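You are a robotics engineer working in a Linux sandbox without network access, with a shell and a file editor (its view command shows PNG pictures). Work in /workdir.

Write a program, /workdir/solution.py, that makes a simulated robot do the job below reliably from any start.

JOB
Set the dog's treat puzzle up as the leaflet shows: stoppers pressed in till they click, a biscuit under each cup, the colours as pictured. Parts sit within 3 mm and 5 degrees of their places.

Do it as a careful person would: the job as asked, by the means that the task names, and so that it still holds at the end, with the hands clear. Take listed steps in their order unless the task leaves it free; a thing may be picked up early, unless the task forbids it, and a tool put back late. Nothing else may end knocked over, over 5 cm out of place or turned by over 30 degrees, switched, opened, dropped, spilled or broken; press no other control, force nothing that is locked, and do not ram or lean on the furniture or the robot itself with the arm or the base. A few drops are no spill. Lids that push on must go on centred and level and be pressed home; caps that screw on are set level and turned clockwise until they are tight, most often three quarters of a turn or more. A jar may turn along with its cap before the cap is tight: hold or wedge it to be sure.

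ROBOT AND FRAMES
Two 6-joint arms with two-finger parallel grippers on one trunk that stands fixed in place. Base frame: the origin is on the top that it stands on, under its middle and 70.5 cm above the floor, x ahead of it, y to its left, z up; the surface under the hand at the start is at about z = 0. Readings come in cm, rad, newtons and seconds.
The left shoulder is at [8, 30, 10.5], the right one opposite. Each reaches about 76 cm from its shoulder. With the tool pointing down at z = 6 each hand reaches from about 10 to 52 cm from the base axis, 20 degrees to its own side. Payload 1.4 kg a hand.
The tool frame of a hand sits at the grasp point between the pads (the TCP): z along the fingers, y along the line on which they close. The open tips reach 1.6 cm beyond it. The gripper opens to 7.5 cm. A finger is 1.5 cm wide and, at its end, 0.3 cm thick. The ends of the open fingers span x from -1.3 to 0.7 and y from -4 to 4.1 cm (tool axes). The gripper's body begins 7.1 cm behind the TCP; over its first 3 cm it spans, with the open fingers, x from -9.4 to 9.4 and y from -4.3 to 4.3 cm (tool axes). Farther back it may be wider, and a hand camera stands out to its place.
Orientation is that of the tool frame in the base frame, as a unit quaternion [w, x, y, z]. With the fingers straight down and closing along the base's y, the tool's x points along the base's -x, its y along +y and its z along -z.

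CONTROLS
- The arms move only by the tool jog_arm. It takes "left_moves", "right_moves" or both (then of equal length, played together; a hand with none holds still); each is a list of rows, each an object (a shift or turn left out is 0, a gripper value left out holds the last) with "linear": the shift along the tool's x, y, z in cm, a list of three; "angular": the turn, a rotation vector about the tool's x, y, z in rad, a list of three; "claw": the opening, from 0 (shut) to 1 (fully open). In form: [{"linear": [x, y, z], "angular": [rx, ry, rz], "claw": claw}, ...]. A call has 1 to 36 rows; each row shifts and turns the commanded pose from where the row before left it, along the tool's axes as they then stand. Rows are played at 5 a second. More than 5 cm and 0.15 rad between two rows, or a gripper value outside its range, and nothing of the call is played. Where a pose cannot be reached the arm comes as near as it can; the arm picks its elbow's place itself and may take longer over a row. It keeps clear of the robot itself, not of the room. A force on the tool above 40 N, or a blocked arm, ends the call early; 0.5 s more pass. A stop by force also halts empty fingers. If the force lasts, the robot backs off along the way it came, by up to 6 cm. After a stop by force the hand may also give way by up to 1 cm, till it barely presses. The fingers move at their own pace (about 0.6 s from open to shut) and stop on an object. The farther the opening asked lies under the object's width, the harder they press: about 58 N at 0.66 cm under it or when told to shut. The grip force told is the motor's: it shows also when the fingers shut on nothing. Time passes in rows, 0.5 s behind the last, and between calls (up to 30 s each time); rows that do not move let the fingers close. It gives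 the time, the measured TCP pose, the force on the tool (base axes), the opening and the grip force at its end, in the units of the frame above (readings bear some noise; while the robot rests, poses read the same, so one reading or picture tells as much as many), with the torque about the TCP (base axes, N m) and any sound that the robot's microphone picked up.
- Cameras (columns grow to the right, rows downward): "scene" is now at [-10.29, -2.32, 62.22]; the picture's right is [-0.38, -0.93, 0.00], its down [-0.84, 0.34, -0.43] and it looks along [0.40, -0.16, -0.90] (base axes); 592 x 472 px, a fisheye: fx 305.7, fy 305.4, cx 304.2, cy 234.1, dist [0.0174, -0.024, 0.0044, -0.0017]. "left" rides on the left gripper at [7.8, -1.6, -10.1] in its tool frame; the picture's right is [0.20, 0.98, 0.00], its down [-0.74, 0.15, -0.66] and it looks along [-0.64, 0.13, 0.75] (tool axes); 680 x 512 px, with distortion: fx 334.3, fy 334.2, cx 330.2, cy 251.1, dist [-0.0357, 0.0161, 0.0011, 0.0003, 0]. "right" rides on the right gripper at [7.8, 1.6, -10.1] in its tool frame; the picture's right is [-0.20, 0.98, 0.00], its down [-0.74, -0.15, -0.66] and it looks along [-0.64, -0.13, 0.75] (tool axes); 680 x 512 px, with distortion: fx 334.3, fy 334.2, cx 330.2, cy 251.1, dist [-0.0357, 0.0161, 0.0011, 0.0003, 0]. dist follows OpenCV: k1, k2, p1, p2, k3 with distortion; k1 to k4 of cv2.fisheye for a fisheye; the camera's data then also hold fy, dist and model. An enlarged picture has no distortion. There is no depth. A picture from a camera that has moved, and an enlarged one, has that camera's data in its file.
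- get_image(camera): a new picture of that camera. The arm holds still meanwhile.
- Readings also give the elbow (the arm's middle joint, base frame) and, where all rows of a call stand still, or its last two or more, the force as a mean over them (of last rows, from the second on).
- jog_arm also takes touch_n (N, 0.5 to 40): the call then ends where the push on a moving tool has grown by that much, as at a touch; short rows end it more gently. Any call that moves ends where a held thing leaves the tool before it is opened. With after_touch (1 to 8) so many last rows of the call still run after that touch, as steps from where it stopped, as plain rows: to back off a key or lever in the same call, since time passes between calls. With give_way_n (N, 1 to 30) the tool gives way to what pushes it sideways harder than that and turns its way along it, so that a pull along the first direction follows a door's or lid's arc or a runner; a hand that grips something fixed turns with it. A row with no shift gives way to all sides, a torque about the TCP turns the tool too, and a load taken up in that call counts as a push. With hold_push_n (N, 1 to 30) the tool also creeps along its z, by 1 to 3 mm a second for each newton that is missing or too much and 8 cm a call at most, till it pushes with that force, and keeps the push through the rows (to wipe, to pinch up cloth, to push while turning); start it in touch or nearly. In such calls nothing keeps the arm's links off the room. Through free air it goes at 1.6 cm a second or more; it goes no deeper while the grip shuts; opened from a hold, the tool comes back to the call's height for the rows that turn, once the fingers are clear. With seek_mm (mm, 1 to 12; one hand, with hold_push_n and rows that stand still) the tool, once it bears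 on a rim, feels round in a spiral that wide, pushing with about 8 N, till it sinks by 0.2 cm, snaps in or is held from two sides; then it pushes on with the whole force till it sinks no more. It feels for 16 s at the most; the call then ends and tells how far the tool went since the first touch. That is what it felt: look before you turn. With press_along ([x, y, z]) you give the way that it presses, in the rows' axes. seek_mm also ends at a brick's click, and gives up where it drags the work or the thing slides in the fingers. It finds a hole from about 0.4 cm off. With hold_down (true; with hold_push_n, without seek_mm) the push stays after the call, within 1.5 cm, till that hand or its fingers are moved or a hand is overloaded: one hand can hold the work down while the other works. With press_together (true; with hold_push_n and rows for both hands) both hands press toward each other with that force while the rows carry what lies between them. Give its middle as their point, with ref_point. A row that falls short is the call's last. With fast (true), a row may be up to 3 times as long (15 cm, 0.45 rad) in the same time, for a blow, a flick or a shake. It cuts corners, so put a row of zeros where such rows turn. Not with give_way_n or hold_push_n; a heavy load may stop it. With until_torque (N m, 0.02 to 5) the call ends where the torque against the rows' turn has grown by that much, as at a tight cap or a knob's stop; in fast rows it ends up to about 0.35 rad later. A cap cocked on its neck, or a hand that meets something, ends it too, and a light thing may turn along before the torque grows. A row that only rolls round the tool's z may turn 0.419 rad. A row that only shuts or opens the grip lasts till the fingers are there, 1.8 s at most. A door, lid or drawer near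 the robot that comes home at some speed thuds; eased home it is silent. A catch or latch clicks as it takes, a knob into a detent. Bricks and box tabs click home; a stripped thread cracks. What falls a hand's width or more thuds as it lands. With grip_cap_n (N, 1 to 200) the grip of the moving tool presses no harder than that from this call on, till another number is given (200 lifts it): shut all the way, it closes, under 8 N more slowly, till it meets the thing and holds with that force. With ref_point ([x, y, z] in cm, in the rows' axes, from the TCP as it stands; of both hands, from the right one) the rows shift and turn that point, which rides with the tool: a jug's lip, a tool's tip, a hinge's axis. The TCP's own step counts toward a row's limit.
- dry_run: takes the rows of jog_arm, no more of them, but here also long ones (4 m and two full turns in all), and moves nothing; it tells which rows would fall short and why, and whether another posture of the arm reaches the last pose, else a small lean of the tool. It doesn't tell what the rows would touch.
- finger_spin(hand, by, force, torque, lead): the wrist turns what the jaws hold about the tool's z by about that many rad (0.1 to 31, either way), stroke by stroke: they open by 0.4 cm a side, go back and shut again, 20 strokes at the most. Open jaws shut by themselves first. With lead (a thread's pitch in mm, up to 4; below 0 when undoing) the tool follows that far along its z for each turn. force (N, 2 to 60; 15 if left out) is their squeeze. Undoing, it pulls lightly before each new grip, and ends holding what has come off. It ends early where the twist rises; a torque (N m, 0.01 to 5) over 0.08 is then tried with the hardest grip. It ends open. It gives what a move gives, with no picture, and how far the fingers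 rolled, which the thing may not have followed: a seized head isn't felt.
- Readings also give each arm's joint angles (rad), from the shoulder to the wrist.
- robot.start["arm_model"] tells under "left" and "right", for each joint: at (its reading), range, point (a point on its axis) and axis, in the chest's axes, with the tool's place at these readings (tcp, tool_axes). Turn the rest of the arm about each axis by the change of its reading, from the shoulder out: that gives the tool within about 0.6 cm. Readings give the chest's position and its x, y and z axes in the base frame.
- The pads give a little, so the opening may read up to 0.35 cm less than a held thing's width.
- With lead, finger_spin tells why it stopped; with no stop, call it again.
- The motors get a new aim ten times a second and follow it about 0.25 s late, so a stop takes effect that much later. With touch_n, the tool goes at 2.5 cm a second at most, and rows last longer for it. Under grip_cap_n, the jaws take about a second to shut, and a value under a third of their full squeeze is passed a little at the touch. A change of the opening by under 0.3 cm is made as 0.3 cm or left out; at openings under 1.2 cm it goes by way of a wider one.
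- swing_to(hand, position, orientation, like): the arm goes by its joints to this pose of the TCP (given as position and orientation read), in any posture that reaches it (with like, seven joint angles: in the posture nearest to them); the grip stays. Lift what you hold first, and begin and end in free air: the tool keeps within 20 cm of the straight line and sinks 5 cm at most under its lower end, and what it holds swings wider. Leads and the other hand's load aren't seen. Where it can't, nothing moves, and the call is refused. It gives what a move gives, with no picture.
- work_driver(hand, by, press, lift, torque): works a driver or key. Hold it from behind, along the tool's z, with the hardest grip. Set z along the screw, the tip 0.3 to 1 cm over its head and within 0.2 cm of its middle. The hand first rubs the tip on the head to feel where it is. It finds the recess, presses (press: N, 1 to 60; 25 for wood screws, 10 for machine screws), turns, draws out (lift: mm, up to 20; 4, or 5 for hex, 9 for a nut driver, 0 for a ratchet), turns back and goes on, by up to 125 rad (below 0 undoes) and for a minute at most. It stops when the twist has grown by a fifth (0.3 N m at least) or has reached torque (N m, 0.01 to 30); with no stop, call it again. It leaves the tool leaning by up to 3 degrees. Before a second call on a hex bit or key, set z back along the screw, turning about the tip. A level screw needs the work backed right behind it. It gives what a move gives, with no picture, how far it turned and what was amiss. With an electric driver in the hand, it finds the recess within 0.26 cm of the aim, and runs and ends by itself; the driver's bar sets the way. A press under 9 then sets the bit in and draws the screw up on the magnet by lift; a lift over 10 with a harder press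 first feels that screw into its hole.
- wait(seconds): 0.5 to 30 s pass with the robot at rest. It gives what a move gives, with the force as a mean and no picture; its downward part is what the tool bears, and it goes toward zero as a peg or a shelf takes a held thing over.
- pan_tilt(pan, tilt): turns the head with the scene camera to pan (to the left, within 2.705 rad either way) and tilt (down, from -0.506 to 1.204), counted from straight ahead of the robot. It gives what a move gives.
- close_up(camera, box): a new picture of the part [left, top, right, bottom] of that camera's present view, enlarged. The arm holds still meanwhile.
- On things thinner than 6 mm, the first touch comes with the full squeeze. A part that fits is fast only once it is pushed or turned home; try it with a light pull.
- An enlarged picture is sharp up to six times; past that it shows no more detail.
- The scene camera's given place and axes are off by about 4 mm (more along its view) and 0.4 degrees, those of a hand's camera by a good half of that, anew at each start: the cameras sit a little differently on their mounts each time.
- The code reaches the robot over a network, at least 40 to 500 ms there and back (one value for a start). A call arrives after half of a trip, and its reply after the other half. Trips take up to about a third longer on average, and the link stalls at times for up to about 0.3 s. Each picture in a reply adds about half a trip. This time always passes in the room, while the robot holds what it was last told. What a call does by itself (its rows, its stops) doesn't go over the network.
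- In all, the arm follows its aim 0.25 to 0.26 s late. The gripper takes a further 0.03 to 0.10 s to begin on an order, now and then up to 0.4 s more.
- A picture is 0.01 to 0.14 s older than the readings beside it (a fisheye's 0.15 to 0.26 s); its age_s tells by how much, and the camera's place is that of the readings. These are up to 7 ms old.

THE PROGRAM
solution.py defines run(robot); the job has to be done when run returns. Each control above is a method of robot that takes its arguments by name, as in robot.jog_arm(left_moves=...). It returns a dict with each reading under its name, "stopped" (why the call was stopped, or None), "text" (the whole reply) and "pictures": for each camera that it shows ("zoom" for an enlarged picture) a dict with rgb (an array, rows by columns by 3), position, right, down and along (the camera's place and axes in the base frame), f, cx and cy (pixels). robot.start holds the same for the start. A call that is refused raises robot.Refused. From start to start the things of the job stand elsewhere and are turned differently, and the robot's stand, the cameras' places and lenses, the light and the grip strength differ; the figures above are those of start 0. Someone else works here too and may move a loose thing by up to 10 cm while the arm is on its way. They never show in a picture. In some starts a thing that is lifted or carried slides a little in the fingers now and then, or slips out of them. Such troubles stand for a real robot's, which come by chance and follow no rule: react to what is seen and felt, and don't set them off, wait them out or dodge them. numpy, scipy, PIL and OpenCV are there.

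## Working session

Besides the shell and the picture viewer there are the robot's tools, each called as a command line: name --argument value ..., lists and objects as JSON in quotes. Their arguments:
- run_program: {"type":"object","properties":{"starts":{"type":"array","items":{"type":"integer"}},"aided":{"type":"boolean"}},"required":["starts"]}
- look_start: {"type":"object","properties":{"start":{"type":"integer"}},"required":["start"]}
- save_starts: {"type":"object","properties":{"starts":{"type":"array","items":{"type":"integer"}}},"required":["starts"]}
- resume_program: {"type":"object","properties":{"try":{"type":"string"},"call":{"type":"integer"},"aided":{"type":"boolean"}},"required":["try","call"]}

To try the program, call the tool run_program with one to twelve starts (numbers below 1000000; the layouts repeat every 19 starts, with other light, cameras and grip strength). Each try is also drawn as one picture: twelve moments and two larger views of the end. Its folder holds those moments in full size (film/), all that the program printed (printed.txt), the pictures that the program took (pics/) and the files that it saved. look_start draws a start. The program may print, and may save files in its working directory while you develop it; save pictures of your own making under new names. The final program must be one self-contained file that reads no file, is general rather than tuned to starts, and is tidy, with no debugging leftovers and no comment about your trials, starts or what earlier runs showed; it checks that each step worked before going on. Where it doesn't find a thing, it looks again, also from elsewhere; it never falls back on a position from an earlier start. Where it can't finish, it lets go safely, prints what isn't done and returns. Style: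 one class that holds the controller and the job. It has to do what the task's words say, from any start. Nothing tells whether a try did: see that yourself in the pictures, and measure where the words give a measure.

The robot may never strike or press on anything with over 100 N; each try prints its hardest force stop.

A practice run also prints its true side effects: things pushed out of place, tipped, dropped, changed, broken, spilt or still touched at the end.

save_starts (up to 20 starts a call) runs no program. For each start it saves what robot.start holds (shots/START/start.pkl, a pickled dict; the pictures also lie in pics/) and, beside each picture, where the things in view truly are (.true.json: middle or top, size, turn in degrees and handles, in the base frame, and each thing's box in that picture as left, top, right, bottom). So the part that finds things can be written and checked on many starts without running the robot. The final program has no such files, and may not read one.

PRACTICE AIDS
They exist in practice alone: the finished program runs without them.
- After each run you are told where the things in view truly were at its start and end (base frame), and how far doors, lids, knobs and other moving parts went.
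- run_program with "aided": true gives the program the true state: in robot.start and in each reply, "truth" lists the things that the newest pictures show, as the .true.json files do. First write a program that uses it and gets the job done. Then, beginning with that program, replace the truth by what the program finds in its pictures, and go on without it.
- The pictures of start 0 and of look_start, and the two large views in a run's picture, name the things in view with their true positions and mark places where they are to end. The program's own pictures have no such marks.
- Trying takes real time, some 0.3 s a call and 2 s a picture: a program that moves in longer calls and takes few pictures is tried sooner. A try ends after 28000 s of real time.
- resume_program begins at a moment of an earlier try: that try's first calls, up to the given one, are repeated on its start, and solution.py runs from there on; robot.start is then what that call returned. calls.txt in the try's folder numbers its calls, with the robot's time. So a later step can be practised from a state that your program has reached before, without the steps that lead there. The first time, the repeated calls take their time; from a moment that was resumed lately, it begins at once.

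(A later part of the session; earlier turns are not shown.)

```bash
cd /workdir && grep -v "fit board share 0.[0-3]" runs/012_start0/log.txt | awk -F'[][]' '$2>14' | cut -c1-200 | grep -v "^\[1[0-9]\]   fit board" | head -150
```

```text
[15] jog left 36 {} t 54.9 P [30.2, -3.87, 21.11] F [0.0, -0.5, -0.1] gap 7.5 0.1
[16] jog left 9 {} t 57.4 P [28.37, -5.74, 14.29] F [1.0, -1.5, 0.9] gap 7.5 0.2
[17]   fit fingers share 0.48 sight 0.63 col 0.00 at [28.6  -5.88 14.04] yaw 122.3 tilt 162.7 d [ 0.28 -0.14 -0.23  0.02  0.14  0.03]
[17] calibrated left [-0.65  2.54 -3.44  2.86  1.11  4.55] [-0.12  0.01 -0.37]
[18] jog left 36 {} t 68.0 P [19.08, 50.94, 22.15] F [1.3, 0.2, 1.4] gap 7.5 0.0
[19] jog left 9 {} t 70.5 P [14.33, 51.49, 21.21] F [1.1, 1.0, 0.3] gap 7.5 0.0
[20] jog right 36 {} t 78.5 P [26.97, -11.77, 20.96] F [0.0, -0.7, -0.8] gap 7.5 0.0
[21] jog right 4 {} t 79.9 P [27.08, -11.72, 14.75] F [0.9, 0.1, 1.2] gap 7.5 0.0
[22]   fit fingers share 0.43 sight 0.62 col 0.00 at [ 27.   -11.9   15.25] yaw -139.5 tilt 162.3 d [-0.08 -0.17  0.45  0.03  0.13 -0.03]
[22]   fit board share 0.67 sight 0.76 col 0.99 at [29.76 -8.38 -0.09] yaw 10.3 tilt 0.6 d [ 0.65 -0.41 -0.11 -2.01 -0.99 -1.91]
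[22]   fit board share 0.67 sight 0.76 col 0.99 at [29.76 -8.38 -0.09] yaw 10.3 tilt 0.6 d [ 0.65 -0.47 -0.13 -2.8  -1.68  1.43]
[22]   fit board share 0.67 sight 0.76 col 0.99 at [29.76 -8.38 -0.09] yaw 10.3 tilt 0.6 d [-0.48  0.81 -0.09  0.48  1.24 -0.86]
[22]   fit board share 0.67 sight 0.76 col 0.99 at [29.76 -8.38 -0.09] yaw 10.3 tilt 0.6 d [-0.45  0.79 -0.09 -0.31  0.54  2.48]
[22] calibrated right [-1.28 -1.32  1.17 -0.45  0.48  1.1 ] [ 0.09 -0.33  0.37]
[23] jog right 36 {} t 90.7 P [14.79, -51.94, 21.96] F [0.2, -0.1, -0.5] gap 7.5 0.1
[24] jog right 3 {} t 92.0 P [14.72, -51.96, 21.95] F [0.3, 0.8, 1.1] gap 7.5 0.0
[26]   fit upright share 0.14 sight 1.00 col 0.87 at [11.36 25.29  0.52] yaw -83.7 tilt 0.3 d [ 0.19  0.03  0.12  0.16  0.28 -3.74]
[26]   fit upright share 0.13 sight 1.00 col 0.86 at [11.   28.01  0.34] yaw 51.2 tilt 0.4 d [-0.56  0.41 -0.06  0.28  0.22  1.17]
[26]   fit upright share 0.14 sight 1.00 col 0.78 at [32.05 40.42  0.4 ] yaw 81.1 tilt 0.5 d [ 0.21 -0.05 -0.   -0.38 -0.29  1.11]
[26]   fit upright share 0.11 sight 1.00 col 0.71 at [32.77 42.22  0.38] yaw 52.3 tilt 0.4 d [ 0.15 -0.2  -0.02 -0.25 -0.25  2.32]
[26]   fit upright share 0.41 sight 1.00 col 0.51 at [23.98  7.3   0.33] yaw 5.8 tilt 0.7 d [-0.45  0.76 -0.07  0.67 -0.01 -4.22]
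[26]   fit upright share 0.17 sight 1.00 col 0.76 at [40.71 20.67  0.56] yaw 82.8 tilt 0.3 d [-0.1   0.09  0.16 -0.3  -0.11  2.84]
[26]   fit upright share 0.17 sight 1.00 col 0.64 at [43.55 22.21  0.5 ] yaw -0.2 tilt 0.4 d [ 0.4  -0.32  0.1  -0.36  0.1  -0.2 ]
[26]   fit bottle share 0.23 sight 1.00 col 0.80 at [23.87  5.97  0.47] yaw -89.6 tilt 0.6 d [-0.56  0.21  0.07  0.56  0.13  0.39]
[26]   fit bottle share 0.18 sight 1.00 col 0.65 at [42.52 29.35  0.44] yaw 44.0 tilt 0.3 d [ 0.54 -0.2   0.04  0.26  0.1   3.96]
[26]   fit bottle share 0.17 sight 1.00 col 0.80 at [21.34  5.71  0.45] yaw -92.2 tilt 0.5 d [-0.36  0.34  0.05  0.52  0.09 -2.18]
[26]   fit bottle share 0.24 sight 0.97 col 0.82 at [27.4   6.33  0.53] yaw -92.4 tilt 0.6 d [-0.54  0.18  0.13  0.57  0.12 -2.35]
[26]   fit bottle share 0.18 sight 0.88 col 0.20 at [45.39 35.97  0.4 ] yaw -95.9 tilt 0.1 d [ 0.68 -0.21  0.   -0.07  0.04 -5.95]
[26]   fit stopper share 0.75 sight 1.00 col 0.97 at [24.34 14.67  0.09] yaw -0.0 tilt 0.2 d [ 0.3  -0.06 -0.31 -0.05  0.15  0.  ]
[26]   fit stopper share 0.74 sight 1.00 col 0.97 at [31.76 12.91  0.11] yaw -0.0 tilt 0.1 d [ 0.31  0.13 -0.29 -0.01  0.1   0.  ]
[26]   fit stopper share 0.14 sight 1.00 col 0.98 at [12.35 34.4   0.44] yaw 0.0 tilt 0.1 d [ 0.01 -0.22  0.04 -0.04 -0.04  0.  ]
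[26]   fit biscuit share 0.54 sight 1.00 col 0.94 at [25.19 22.35  0.2 ] yaw -0.0 tilt 0.1 d [-0.02 -0.18 -0.2  -0.05  0.02 -0.  ]
[26]   fit biscuit share 0.59 sight 1.00 col 0.97 at [24.54 28.52  0.2 ] yaw 0.0 tilt 0.1 d [ 0.11  0.14 -0.2   0.    0.06  0.  ]
[26]   fit biscuit share 0.57 sight 1.00 col 0.97 at [23.89 34.63  0.24] yaw -0.0 tilt 0.1 d [-0.15  0.01 -0.16 -0.09  0.04 -0.  ]
[26]   fit biscuit share 0.22 sight 1.00 col 0.92 at [41.86 35.93  0.4 ] yaw -0.0 tilt 0.0 d [-0.12 -0.25 -0.    0.01 -0.02  0.  ]
[26]   fit biscuit share 0.17 sight 1.00 col 0.92 at [41.94 33.89  0.37] yaw 0.0 tilt 0.0 d [-0.04  0.05 -0.03  0.01  0.04 -0.  ]
[26]   fit biscuit share 0.24 sight 1.00 col 0.70 at [16.15 33.79  0.43] yaw 0.0 tilt 0.0 d [-0.09 -0.05  0.03  0.02  0.01 -0.  ]
[26]   fit biscuit share 0.22 sight 1.00 col 0.78 at [29.19  7.17  0.38] yaw 0.0 tilt 0.0 d [-0.31 -0.15 -0.02  0.03  0.   -0.  ]
[26]   fit red cup share 0.58 sight 1.00 col 0.93 at [36.17 26.86  0.31] yaw 0.0 tilt 0.1 d [ 0.04  0.04 -0.09  0.13  0.03  0.  ]
[26]   fit red cup share 0.15 sight 1.00 col 0.98 at [34.88 26.62  0.34] yaw 0.0 tilt 0.1 d [ 0.7   0.58 -0.06  0.1   0.09 -0.  ]
[26]   fit red cup share 0.14 sight 1.00 col 0.67 at [38.77 27.02  0.42] yaw 0.0 tilt 0.1 d [ 0.3  -0.19  0.02  0.11  0.02 -0.  ]
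[26]   fit yellow cup share 0.61 sight 1.00 col 0.95 at [36.98 18.62  0.41] yaw -0.0 tilt 0.4 d [-0.32 -0.01  0.01  0.06 -0.36 -0.  ]
[26]   fit yellow cup share 0.20 sight 1.00 col 0.99 at [36.28 18.14  0.46] yaw -0.0 tilt 0.1 d [ 0.93  0.29  0.06  0.13 -0.01 -0.  ]
[26]   fit yellow cup share 0.15 sight 1.00 col 0.93 at [38.94 18.58  0.35] yaw 0.0 tilt 0.0 d [-0.7  -0.05 -0.05 -0.05 -0.    0.  ]
[26]   fit blue cup share 0.55 sight 1.00 col 0.94 at [35.24 35.05  0.41] yaw -0.0 tilt 0.1 d [-0.11  0.04  0.01  0.15 -0.01 -0.  ]
[26]   fit blue cup share 0.15 sight 1.00 col 0.98 at [34.05 34.62  0.47] yaw 0.0 tilt 0.1 d [ 0.65  0.39  0.07 -0.1  -0.07  0.  ]
[26]   fit blue cup share 0.13 sight 1.00 col 0.84 at [36.16 36.51  0.35] yaw 0.0 tilt 0.0 d [-0.36 -0.45 -0.05  0.03  0.01  0.  ]
[26]   fit blue cup share 0.13 sight 1.00 col 0.06 at [38.62 35.97  0.44] yaw -0.0 tilt 0.0 d [ 0.15 -0.21  0.04 -0.01 -0.02 -0.  ]
[26]   fit blue cup share 0.07 sight 1.00 col 0.21 at [33.46 36.52  0.43] yaw -0.0 tilt 0.0 d [-0.33 -0.05  0.03 -0.03  0.02 -0.  ]
[28]   fit upright share 0.62 sight 1.00 col 0.98 at [ 36.23 -35.5    0.01] yaw -0.6 tilt 0.3 d [ 0.1   0.08 -0.39 -0.23 -0.14 -0.58]
[28]   fit upright share 0.56 sight 1.00 col 0.94 at [ 36.01 -42.92   0.21] yaw -1.2 tilt 0.4 d [-0.12  0.07 -0.19 -0.32 -0.25 -1.19]
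[28]   fit upright share 0.34 sight 1.00 col 0.96 at [ 38.57 -37.08   0.54] yaw -68.4 tilt 0.2 d [ 0.49 -0.33  0.14 -0.02  0.17  1.62]
[28]   fit upright share 0.41 sight 1.00 col 0.97 at [ 34.12 -34.26   0.4 ] yaw -60.8 tilt 0.2 d [-0.06  0.15  0.   -0.16  0.05 -0.78]
[28]   fit upright share 0.38 sight 1.00 col 0.85 at [ 34.61 -41.9    0.34] yaw -73.5 tilt 0.2 d [ 0.43 -0.47 -0.06 -0.19  0.02  6.55]
[28]   fit upright share 0.37 sight 1.00 col 0.86 at [ 37.38 -44.11   0.34] yaw -79.3 tilt 0.2 d [-0.7   0.44 -0.06 -0.09  0.14 10.66]
[28]   fit upright share 0.25 sight 1.00 col 0.67 at [ 41.18 -53.97   0.35] yaw -49.4 tilt 0.2 d [ 0.37 -0.06 -0.05  0.   -0.21  0.6 ]
[28]   fit bottle share 0.53 sight 1.00 col 0.98 at [ 25.88 -36.43   0.38] yaw -0.7 tilt 0.9 d [-0.11 -0.07 -0.02 -0.71 -0.56 -0.69]
[28]   fit bottle share 0.30 sight 0.36 col 0.00 at [ 39.32 -45.67   0.03] yaw 79.2 tilt 1.0 d [-0.32  0.05 -0.37 -0.55  0.82 19.21]
[28]   fit bottle share 0.10 sight 1.00 col 0.17 at [ 22.76 -34.09   0.35] yaw -82.8 tilt 0.1 d [-0.11 -0.07 -0.05  0.06  0.06 -2.82]
[28]   fit bottle share 0.16 sight 1.00 col 0.17 at [ 30.38 -39.88   0.28] yaw 4.3 tilt 0.1 d [ 0.1  -0.01 -0.12  0.07  0.01  4.31]
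[28]   fit bottle share 0.09 sight 0.41 col 0.00 at [ 39.8  -38.1    0.41] yaw 31.6 tilt 0.1 d [-0.23 -0.18  0.01 -0.06  0.02 -8.35]
[28]   fit bottle share 0.12 sight 0.96 col 0.81 at [ 43.   -54.16   0.44] yaw 42.8 tilt 0.0 d [-0.15  0.53  0.04  0.03  0.03  2.75]
[30]   fit upright share 0.32 sight 0.92 col 0.90 at [19.    1.09  0.37] yaw 7.8 tilt 0.5 d [ 0.03  0.01 -0.03 -0.49 -0.17 -2.18]
[30]   fit upright share 0.29 sight 1.00 col 0.90 at [18.16 -0.23  0.44] yaw -82.2 tilt 0.5 d [ 0.75  0.25  0.04 -0.45 -0.12 -2.21]
[30]   fit bottle share 0.22 sight 0.96 col 0.82 at [30.07  5.58  0.54] yaw 81.4 tilt 0.2 d [-0.21  0.21  0.14 -0.14  0.09  1.42]
[30]   fit bottle share 0.21 sight 0.97 col 0.80 at [23.41  4.64  0.75] yaw -67.0 tilt 0.5 d [-1.02 -0.34  0.35 -0.44 -0.12  3.03]
[30]   fit bottle share 0.21 sight 0.96 col 0.82 at [27.22  5.18  0.45] yaw -68.5 tilt 0.2 d [-0.33 -0.19  0.05 -0.22 -0.03  1.49]
[30]   fit bottle share 0.19 sight 0.96 col 0.80 at [21.35  4.36  0.45] yaw 78.5 tilt 0.3 d [-0.74 -0.23  0.05 -0.33  0.02 -1.48]
[30]   fit bottle share 0.21 sight 0.95 col 0.83 at [32.13  5.85  0.33] yaw 80.7 tilt 0.2 d [-0.49  0.09 -0.07 -0.18  0.05  0.73]
[31] jog right 16 {} t 118.5 P [25.03, -40.43, 20.22] F [-0.4, 0.5, -0.9] gap 7.5 0.0
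[32]   fit upright share 0.38 sight 0.40 col 0.87 at [ 36.17 -42.6    0.43] yaw -0.5 tilt 0.5 d [ 0.04  0.    0.03 -0.48  0.17 -0.47]
[32]   fit upright share 0.48 sight 1.00 col 0.91 at [ 35.53 -49.93   0.39] yaw -1.0 tilt 0.7 d [-0.6   0.47 -0.01 -0.64  0.38 -0.97]
[32]   fit upright share 0.35 sight 0.31 col 0.81 at [ 37.95 -43.     0.67] yaw -3.9 tilt 0.5 d [-0.13  0.38  0.27  0.51  0.03 -3.89]
[32]   fit upright share 0.44 sight 1.00 col 0.94 at [ 35.66 -34.9    0.26] yaw -0.4 tilt 0.7 d [ 0.7  -0.1  -0.14 -0.71  0.15 -0.45]
[32]   fit upright share 0.33 sight 0.64 col 0.91 at [ 36.92 -34.83   0.61] yaw 1.8 tilt 0.2 d [-0.38 -0.03  0.21 -0.17 -0.08 -8.18]
[32]   fit bottle share 0.71 sight 1.00 col 0.98 at [ 25.48 -48.55   0.45] yaw -0.7 tilt 1.3 d [-0.12 -0.1   0.05 -1.26  0.07 -0.67]
[32]   fit bottle share 0.49 sight 0.14 col 0.00 at [ 40.65 -44.87   0.31] yaw 60.0 tilt 0.2 d [-1.33  0.46 -0.09 -0.16  0.07  0.  ]
[32]   fit bottle share 0.15 sight 0.51 col 0.84 at [ 43.57 -51.06   0.38] yaw 85.6 tilt 0.1 d [ 0.03 -0.66 -0.02  0.05 -0.04  5.56]
[32]   fit bottle share 0.21 sight 1.00 col 0.72 at [ 46.19 -66.09   0.27] yaw 67.8 tilt 0.2 d [ 0.31 -0.48 -0.13 -0.06  0.14 -2.2 ]
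[32]   fit bottle share 0.17 sight 1.00 col 0.86 at [ 27.6  -52.83   0.62] yaw 58.0 tilt 0.1 d [-0.34  0.3   0.22 -0.08  0.09 -2.03]
[32] PLAN upright [ 36.23 -35.5    0.01] right yaw -0 lean 22 0.1s
[33] jog right 10 {} t 125.7 P [32.44, -34.81, 18.23] F [-0.6, -0.5, -0.5] gap 3.6 0.1
[34]   fit upright share 0.45 sight 1.00 col 0.91 at [ 35.44 -35.1    0.4 ] yaw -1.5 tilt 1.0 d [-0.79  0.4   0.39 -0.53 -0.49 -0.96]
[35] jog right 1 {} t 127.2 P [31.94, -34.15, 19.17] F [-1.0, -1.0, -0.9] gap 3.6 0.0
[36] jog right 5 {'touch_n': 12} t 130.8 P [34.28, -34.25, 12.48] F [0.6, 0.2, 0.6] gap 3.6 0.1
[37] jog right 1 {'touch_n': 12} t 131.7 P [34.39, -34.28, 11.99] F [0.3, -0.4, -0.3] gap 3.6 0.1
[38]   fit upright share 0.46 sight 1.00 col 0.88 at [ 35.83 -35.23   0.47] yaw -0.5 tilt 0.8 d [ 0.39 -0.13  0.07  0.05  0.85  1.01]
[39] jog right 2 {'touch_n': 10} t 133.6 P [35.85, -34.57, 10.72] F [0.0, 0.1, 0.6] gap 3.6 0.1
[40] jog right 1 {'touch_n': 10} t 134.5 P [35.78, -34.5, 10.61] F [1.5, -0.6, 0.9] gap 3.6 0.0
[41] jog right 3 {'grip_cap_n': 55} t 136.0 P [35.72, -34.49, 10.46] F [0.6, -0.4, 0.1] gap 1.52 58.1
[42] jog right 3 {} t 137.3 P [35.56, -34.38, 13.0] F [0.0, 0.2, -1.2] gap 1.52 57.3
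[43]   fit upright share 0.58 sight 0.54 col 0.91 at [ 35.56 -35.11   2.97] yaw -0.1 tilt 1.8 d [ 0.01  0.02 -0.09  0.37  0.9   0.27]
[44] jog right 22 {} t 142.9 P [32.69, 0.48, 14.54] F [0.4, 1.1, 0.0] gap 1.52 57.9
[45]   fit upright share 0.46 sight 0.55 col 0.98 at [34.08 -0.36  4.87] yaw 7.5 tilt 0.9 d [-0.03 -0.    0.07 -0.12 -0.8  -0.31]
[45]   fit board share 0.73 sight 0.39 col 0.99 at [30.51 -9.49  0.43] yaw 7.8 tilt 0.4 d [ 0.3  -0.32  0.43 -0.13  0.36 -0.01]
[45] MEASURE upright off [-0.25  0.22  3.59 -0.17 -1.23 -0.33] grip [ 0.02  0.02  0.01 -0.12  0.12  0.08]
[46] jog right 2 {} t 144.4 P [33.01, 0.42, 13.07] F [0.8, -0.4, 0.4] gap 1.52 58.1
[47] jog right 1 {} t 145.3 P [33.3, 0.09, 12.94] F [1.0, 0.7, -0.3] gap 1.52 57.7
[48] jog right 1 {} t 146.2 P [33.22, 0.18, 12.88] F [0.6, 0.2, -0.3] gap 1.52 57.8
[49]   fit upright share 0.52 sight 0.55 col 0.98 at [34.26 -0.58  3.18] yaw 8.0 tilt 0.7 d [-0.   -0.01  0.   -0.11 -0.07  0.07]
[49]   fit board share 0.74 sight 0.38 col 0.99 at [30.53 -9.52  0.4 ] yaw 7.7 tilt 0.5 d [ 0.02 -0.03 -0.03  0.02  0.08 -0.09]
[49] MEASURE upright off [-0.11  0.04  1.92  0.05  0.22  0.23] grip [ 0.02  0.01  0.01 -0.04  0.07 -0.02]
[50] jog right 1 {} t 147.5 P [33.31, 0.18, 12.97] F [-0.9, -0.3, -0.5] gap 1.52 58.0
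[51]   fit upright share 0.52 sight 0.55 col 0.97 at [34.34 -0.59  3.24] yaw 7.9 tilt 0.7 d [ 0.   -0.   -0.   -0.03  0.04  0.02]
[51]   fit board share 0.72 sight 0.39 col 0.99 at [30.52 -9.54  0.39] yaw 7.7 tilt 0.5 d [-0.01 -0.02 -0.01  0.   -0.   -0.03]
[51] MEASURE upright off [-0.03  0.05  2.    0.06  0.22  0.24] grip [ 0.02  0.    0.01 -0.02  0.12 -0.05]
[52] jog right 6 {'touch_n': 6} t 149.8 P [33.25, 0.27, 10.98] F [0.5, 1.5, 1.8] gap 1.52 58.3
[53]   fit upright share 0.46 sight 0.40 col 0.98 at [34.37 -0.58  1.29] yaw 7.9 tilt 0.4 d [-0.02  0.    0.03  0.02 -0.26 -0.14]
[53]   fit board share 0.70 sight 0.38 col 0.98 at [30.49 -9.46  0.4 ] yaw 7.8 tilt 0.4 d [-0.03  0.07  0.01 -0.01 -0.02  0.09]
[53] MEASURE upright off [ 0.04 -0.02  0.03 -0.1  -0.05  0.06] grip [ 0.03  0.01 -0.02  0.05 -0.14  0.08]
[54] jog right 3 {} t 151.7 P [33.41, 0.25, 10.9] F [0.6, 1.0, 0.5] gap 2.42 0.1
[55] jog right 7 {} t 153.8 P [30.21, -0.26, 19.41] F [-0.3, -0.1, -0.4] gap 2.42 0.1
[55] PLAN upright [ 36.01 -42.92   0.21] right yaw -1 lean 22 0.1s
[56] jog right 28 {} t 160.2 P [32.41, -42.24, 18.78] F [0.5, 0.4, 0.3] gap 3.61 0.0
[57]   fit upright share 0.52 sight 1.00 col 0.95 at [ 35.74 -42.78   0.46] yaw -0.5 tilt 0.9 d [-0.28  0.14  0.25 -0.54  0.25  0.7 ]
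[58] jog right 1 {} t 161.5 P [32.31, -42.11, 19.04] F [-0.1, -0.5, -0.3] gap 3.61 0.0
[59] jog right 5 {'touch_n': 12} t 165.1 P [35.15, -41.91, 12.67] F [0.2, 0.7, 0.7] gap 3.61 0.0
[60] jog right 1 {'touch_n': 12} t 166.1 P [35.16, -42.04, 12.23] F [-0.6, -0.2, 1.2] gap 3.61 0.1
[61]   fit upright share 0.51 sight 1.00 col 0.90 at [ 35.61 -42.77   0.53] yaw -0.6 tilt 0.9 d [-0.12  0.    0.07 -0.03  0.05 -0.13]
[62] jog right 2 {'touch_n': 10} t 167.8 P [35.64, -42.18, 10.61] F [-0.7, 0.2, -0.5] gap 3.61 0.1
[63] jog right 3 {'grip_cap_n': 55} t 169.2 P [35.64, -42.17, 10.5] F [-1.0, -0.1, 0.1] gap 1.53 57.9
[64] jog right 3 {} t 170.6 P [35.44, -42.04, 13.2] F [0.6, -1.3, -0.3] gap 1.53 58.2
[65]   fit upright share 0.61 sight 0.54 col 0.93 at [ 35.24 -42.63   3.19] yaw -0.5 tilt 1.9 d [-0.01  0.14 -0.07  1.11  1.    0.02]
[66] jog right 23 {} t 176.4 P [34.53, -8.12, 14.53] F [0.0, -0.6, 0.2] gap 1.52 59.0
[67]   fit upright share 0.41 sight 0.55 col 0.99 at [35.56 -9.07  4.72] yaw 7.3 tilt 1.2 d [-0.01 -0.03  0.07 -0.29 -0.91 -0.31]
[67]   fit board share 0.67 sight 0.31 col 0.95 at [30.17 -9.48  0.2 ] yaw 7.9 tilt 0.4 d [-0.32 -0.02 -0.2  -0.06 -0.09  0.16]
[67] MEASURE upright off [ 0.43 -0.29  3.66 -0.74 -1.1  -0.64] grip [ 0.03  0.11 -0.01 -0.54  0.16  0.51]
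[68] jog right 2 {} t 177.9 P [34.34, -7.9, 13.02] F [-0.4, 0.2, 0.2] gap 1.52 57.6
[69] jog right 1 {} t 178.8 P [34.27, -7.9, 12.87] F [1.4, 0.9, 0.1] gap 1.52 57.8
[70] jog right 1 {} t 179.7 P [34.33, -7.98, 12.87] F [-0.3, -0.5, -1.0] gap 1.52 57.8
[71]   fit upright share 0.43 sight 0.55 col 0.96 at [35.16 -8.8   3.05] yaw 8.1 tilt 0.5 d [-0.01 -0.02  0.   -0.1  -0.    0.01]
[71]   fit board share 0.65 sight 0.30 col 0.98 at [30.27 -9.56  0.19] yaw 7.8 tilt 0.3 d [ 0.1  -0.08 -0.01  0.07 -0.06 -0.15]
[71] MEASURE upright off [-0.07  0.08  1.98 -0.05  0.19  0.32] grip [ 0.04  0.1  -0.02 -0.45  0.17  0.46]
[72] jog right 1 {} t 181.0 P [34.38, -8.04, 12.87] F [-0.3, -0.2, 0.1] gap 1.52 58.1
[73]   fit upright share 0.44 sight 0.55 col 0.97 at [35.19 -8.88  3.03] yaw 8.1 tilt 0.5 d [-0.    0.   -0.    0.01  0.03 -0.03]
[73]   fit board share 0.71 sight 0.29 col 0.98 at [30.24 -9.53  0.19] yaw 7.7 tilt 0.4 d [-0.03  0.03  0.   -0.14  0.03 -0.1 ]
[73] MEASURE upright off [-0.01 -0.02  1.97  0.07  0.21  0.41] grip [ 0.04  0.1  -0.02 -0.45  0.19  0.49]
[74] jog right 6 {'touch_n': 6} t 183.3 P [34.35, -7.98, 10.95] F [0.5, 0.2, 2.0] gap 1.52 58.3
[75]   fit upright share 0.40 sight 0.39 col 0.98 at [35.23 -8.71  1.13] yaw 7.9 tilt 0.2 d [ 0.07 -0.01  0.03 -0.08 -0.49  0.07]
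[75]   fit board share 0.70 sight 0.27 col 0.97 at [30.16 -9.44  0.2 ] yaw 8.1 tilt 0.2 d [-0.08  0.09  0.01  0.15 -0.08  0.36]
[75] MEASURE upright off [ 0.11  0.03  0.05  0.05 -0.45 -0.12] grip [-0.03  0.08 -0.01 -0.34 -0.28  0.38]
[76] jog right 3 {} t 185.2 P [34.45, -7.85, 10.91] F [0.3, -0.1, 0.5] gap 2.42 0.0
[77] jog right 7 {} t 187.3 P [30.86, -8.33, 19.29] F [-0.1, 0.2, -1.1] gap 2.42 0.0
[77] PLAN upright [ 35.53 -49.93   0.39] right yaw -1 lean 22 0.1s
[78] jog right 28 {} t 193.7 P [32.34, -49.34, 19.08] F [-0.6, 0.4, -0.7] gap 3.61 0.1
[79]   fit upright share 0.52 sight 1.00 col 0.93 at [ 35.47 -50.25   0.58] yaw -0.4 tilt 1.0 d [-0.06 -0.32  0.18 -0.38 -0.18  0.53]
[80] jog right 1 {} t 195.0 P [32.34, -49.58, 19.16] F [0.9, -0.7, 2.0] gap 3.61 0.1
[81] jog right 5 {'touch_n': 12} t 198.7 P [35.05, -49.62, 12.54] F [0.0, 0.0, -0.3] gap 3.61 0.1
[82]   fit upright share 0.47 sight 1.00 col 0.83 at [ 35.79 -50.17   0.63] yaw 0.1 tilt 1.3 d [ 0.32  0.09  0.05 -0.07 -0.84  0.56]
[83] jog right 2 {'touch_n': 10} t 200.6 P [35.87, -49.64, 10.62] F [-1.2, 0.1, 0.0] gap 3.61 0.1
```

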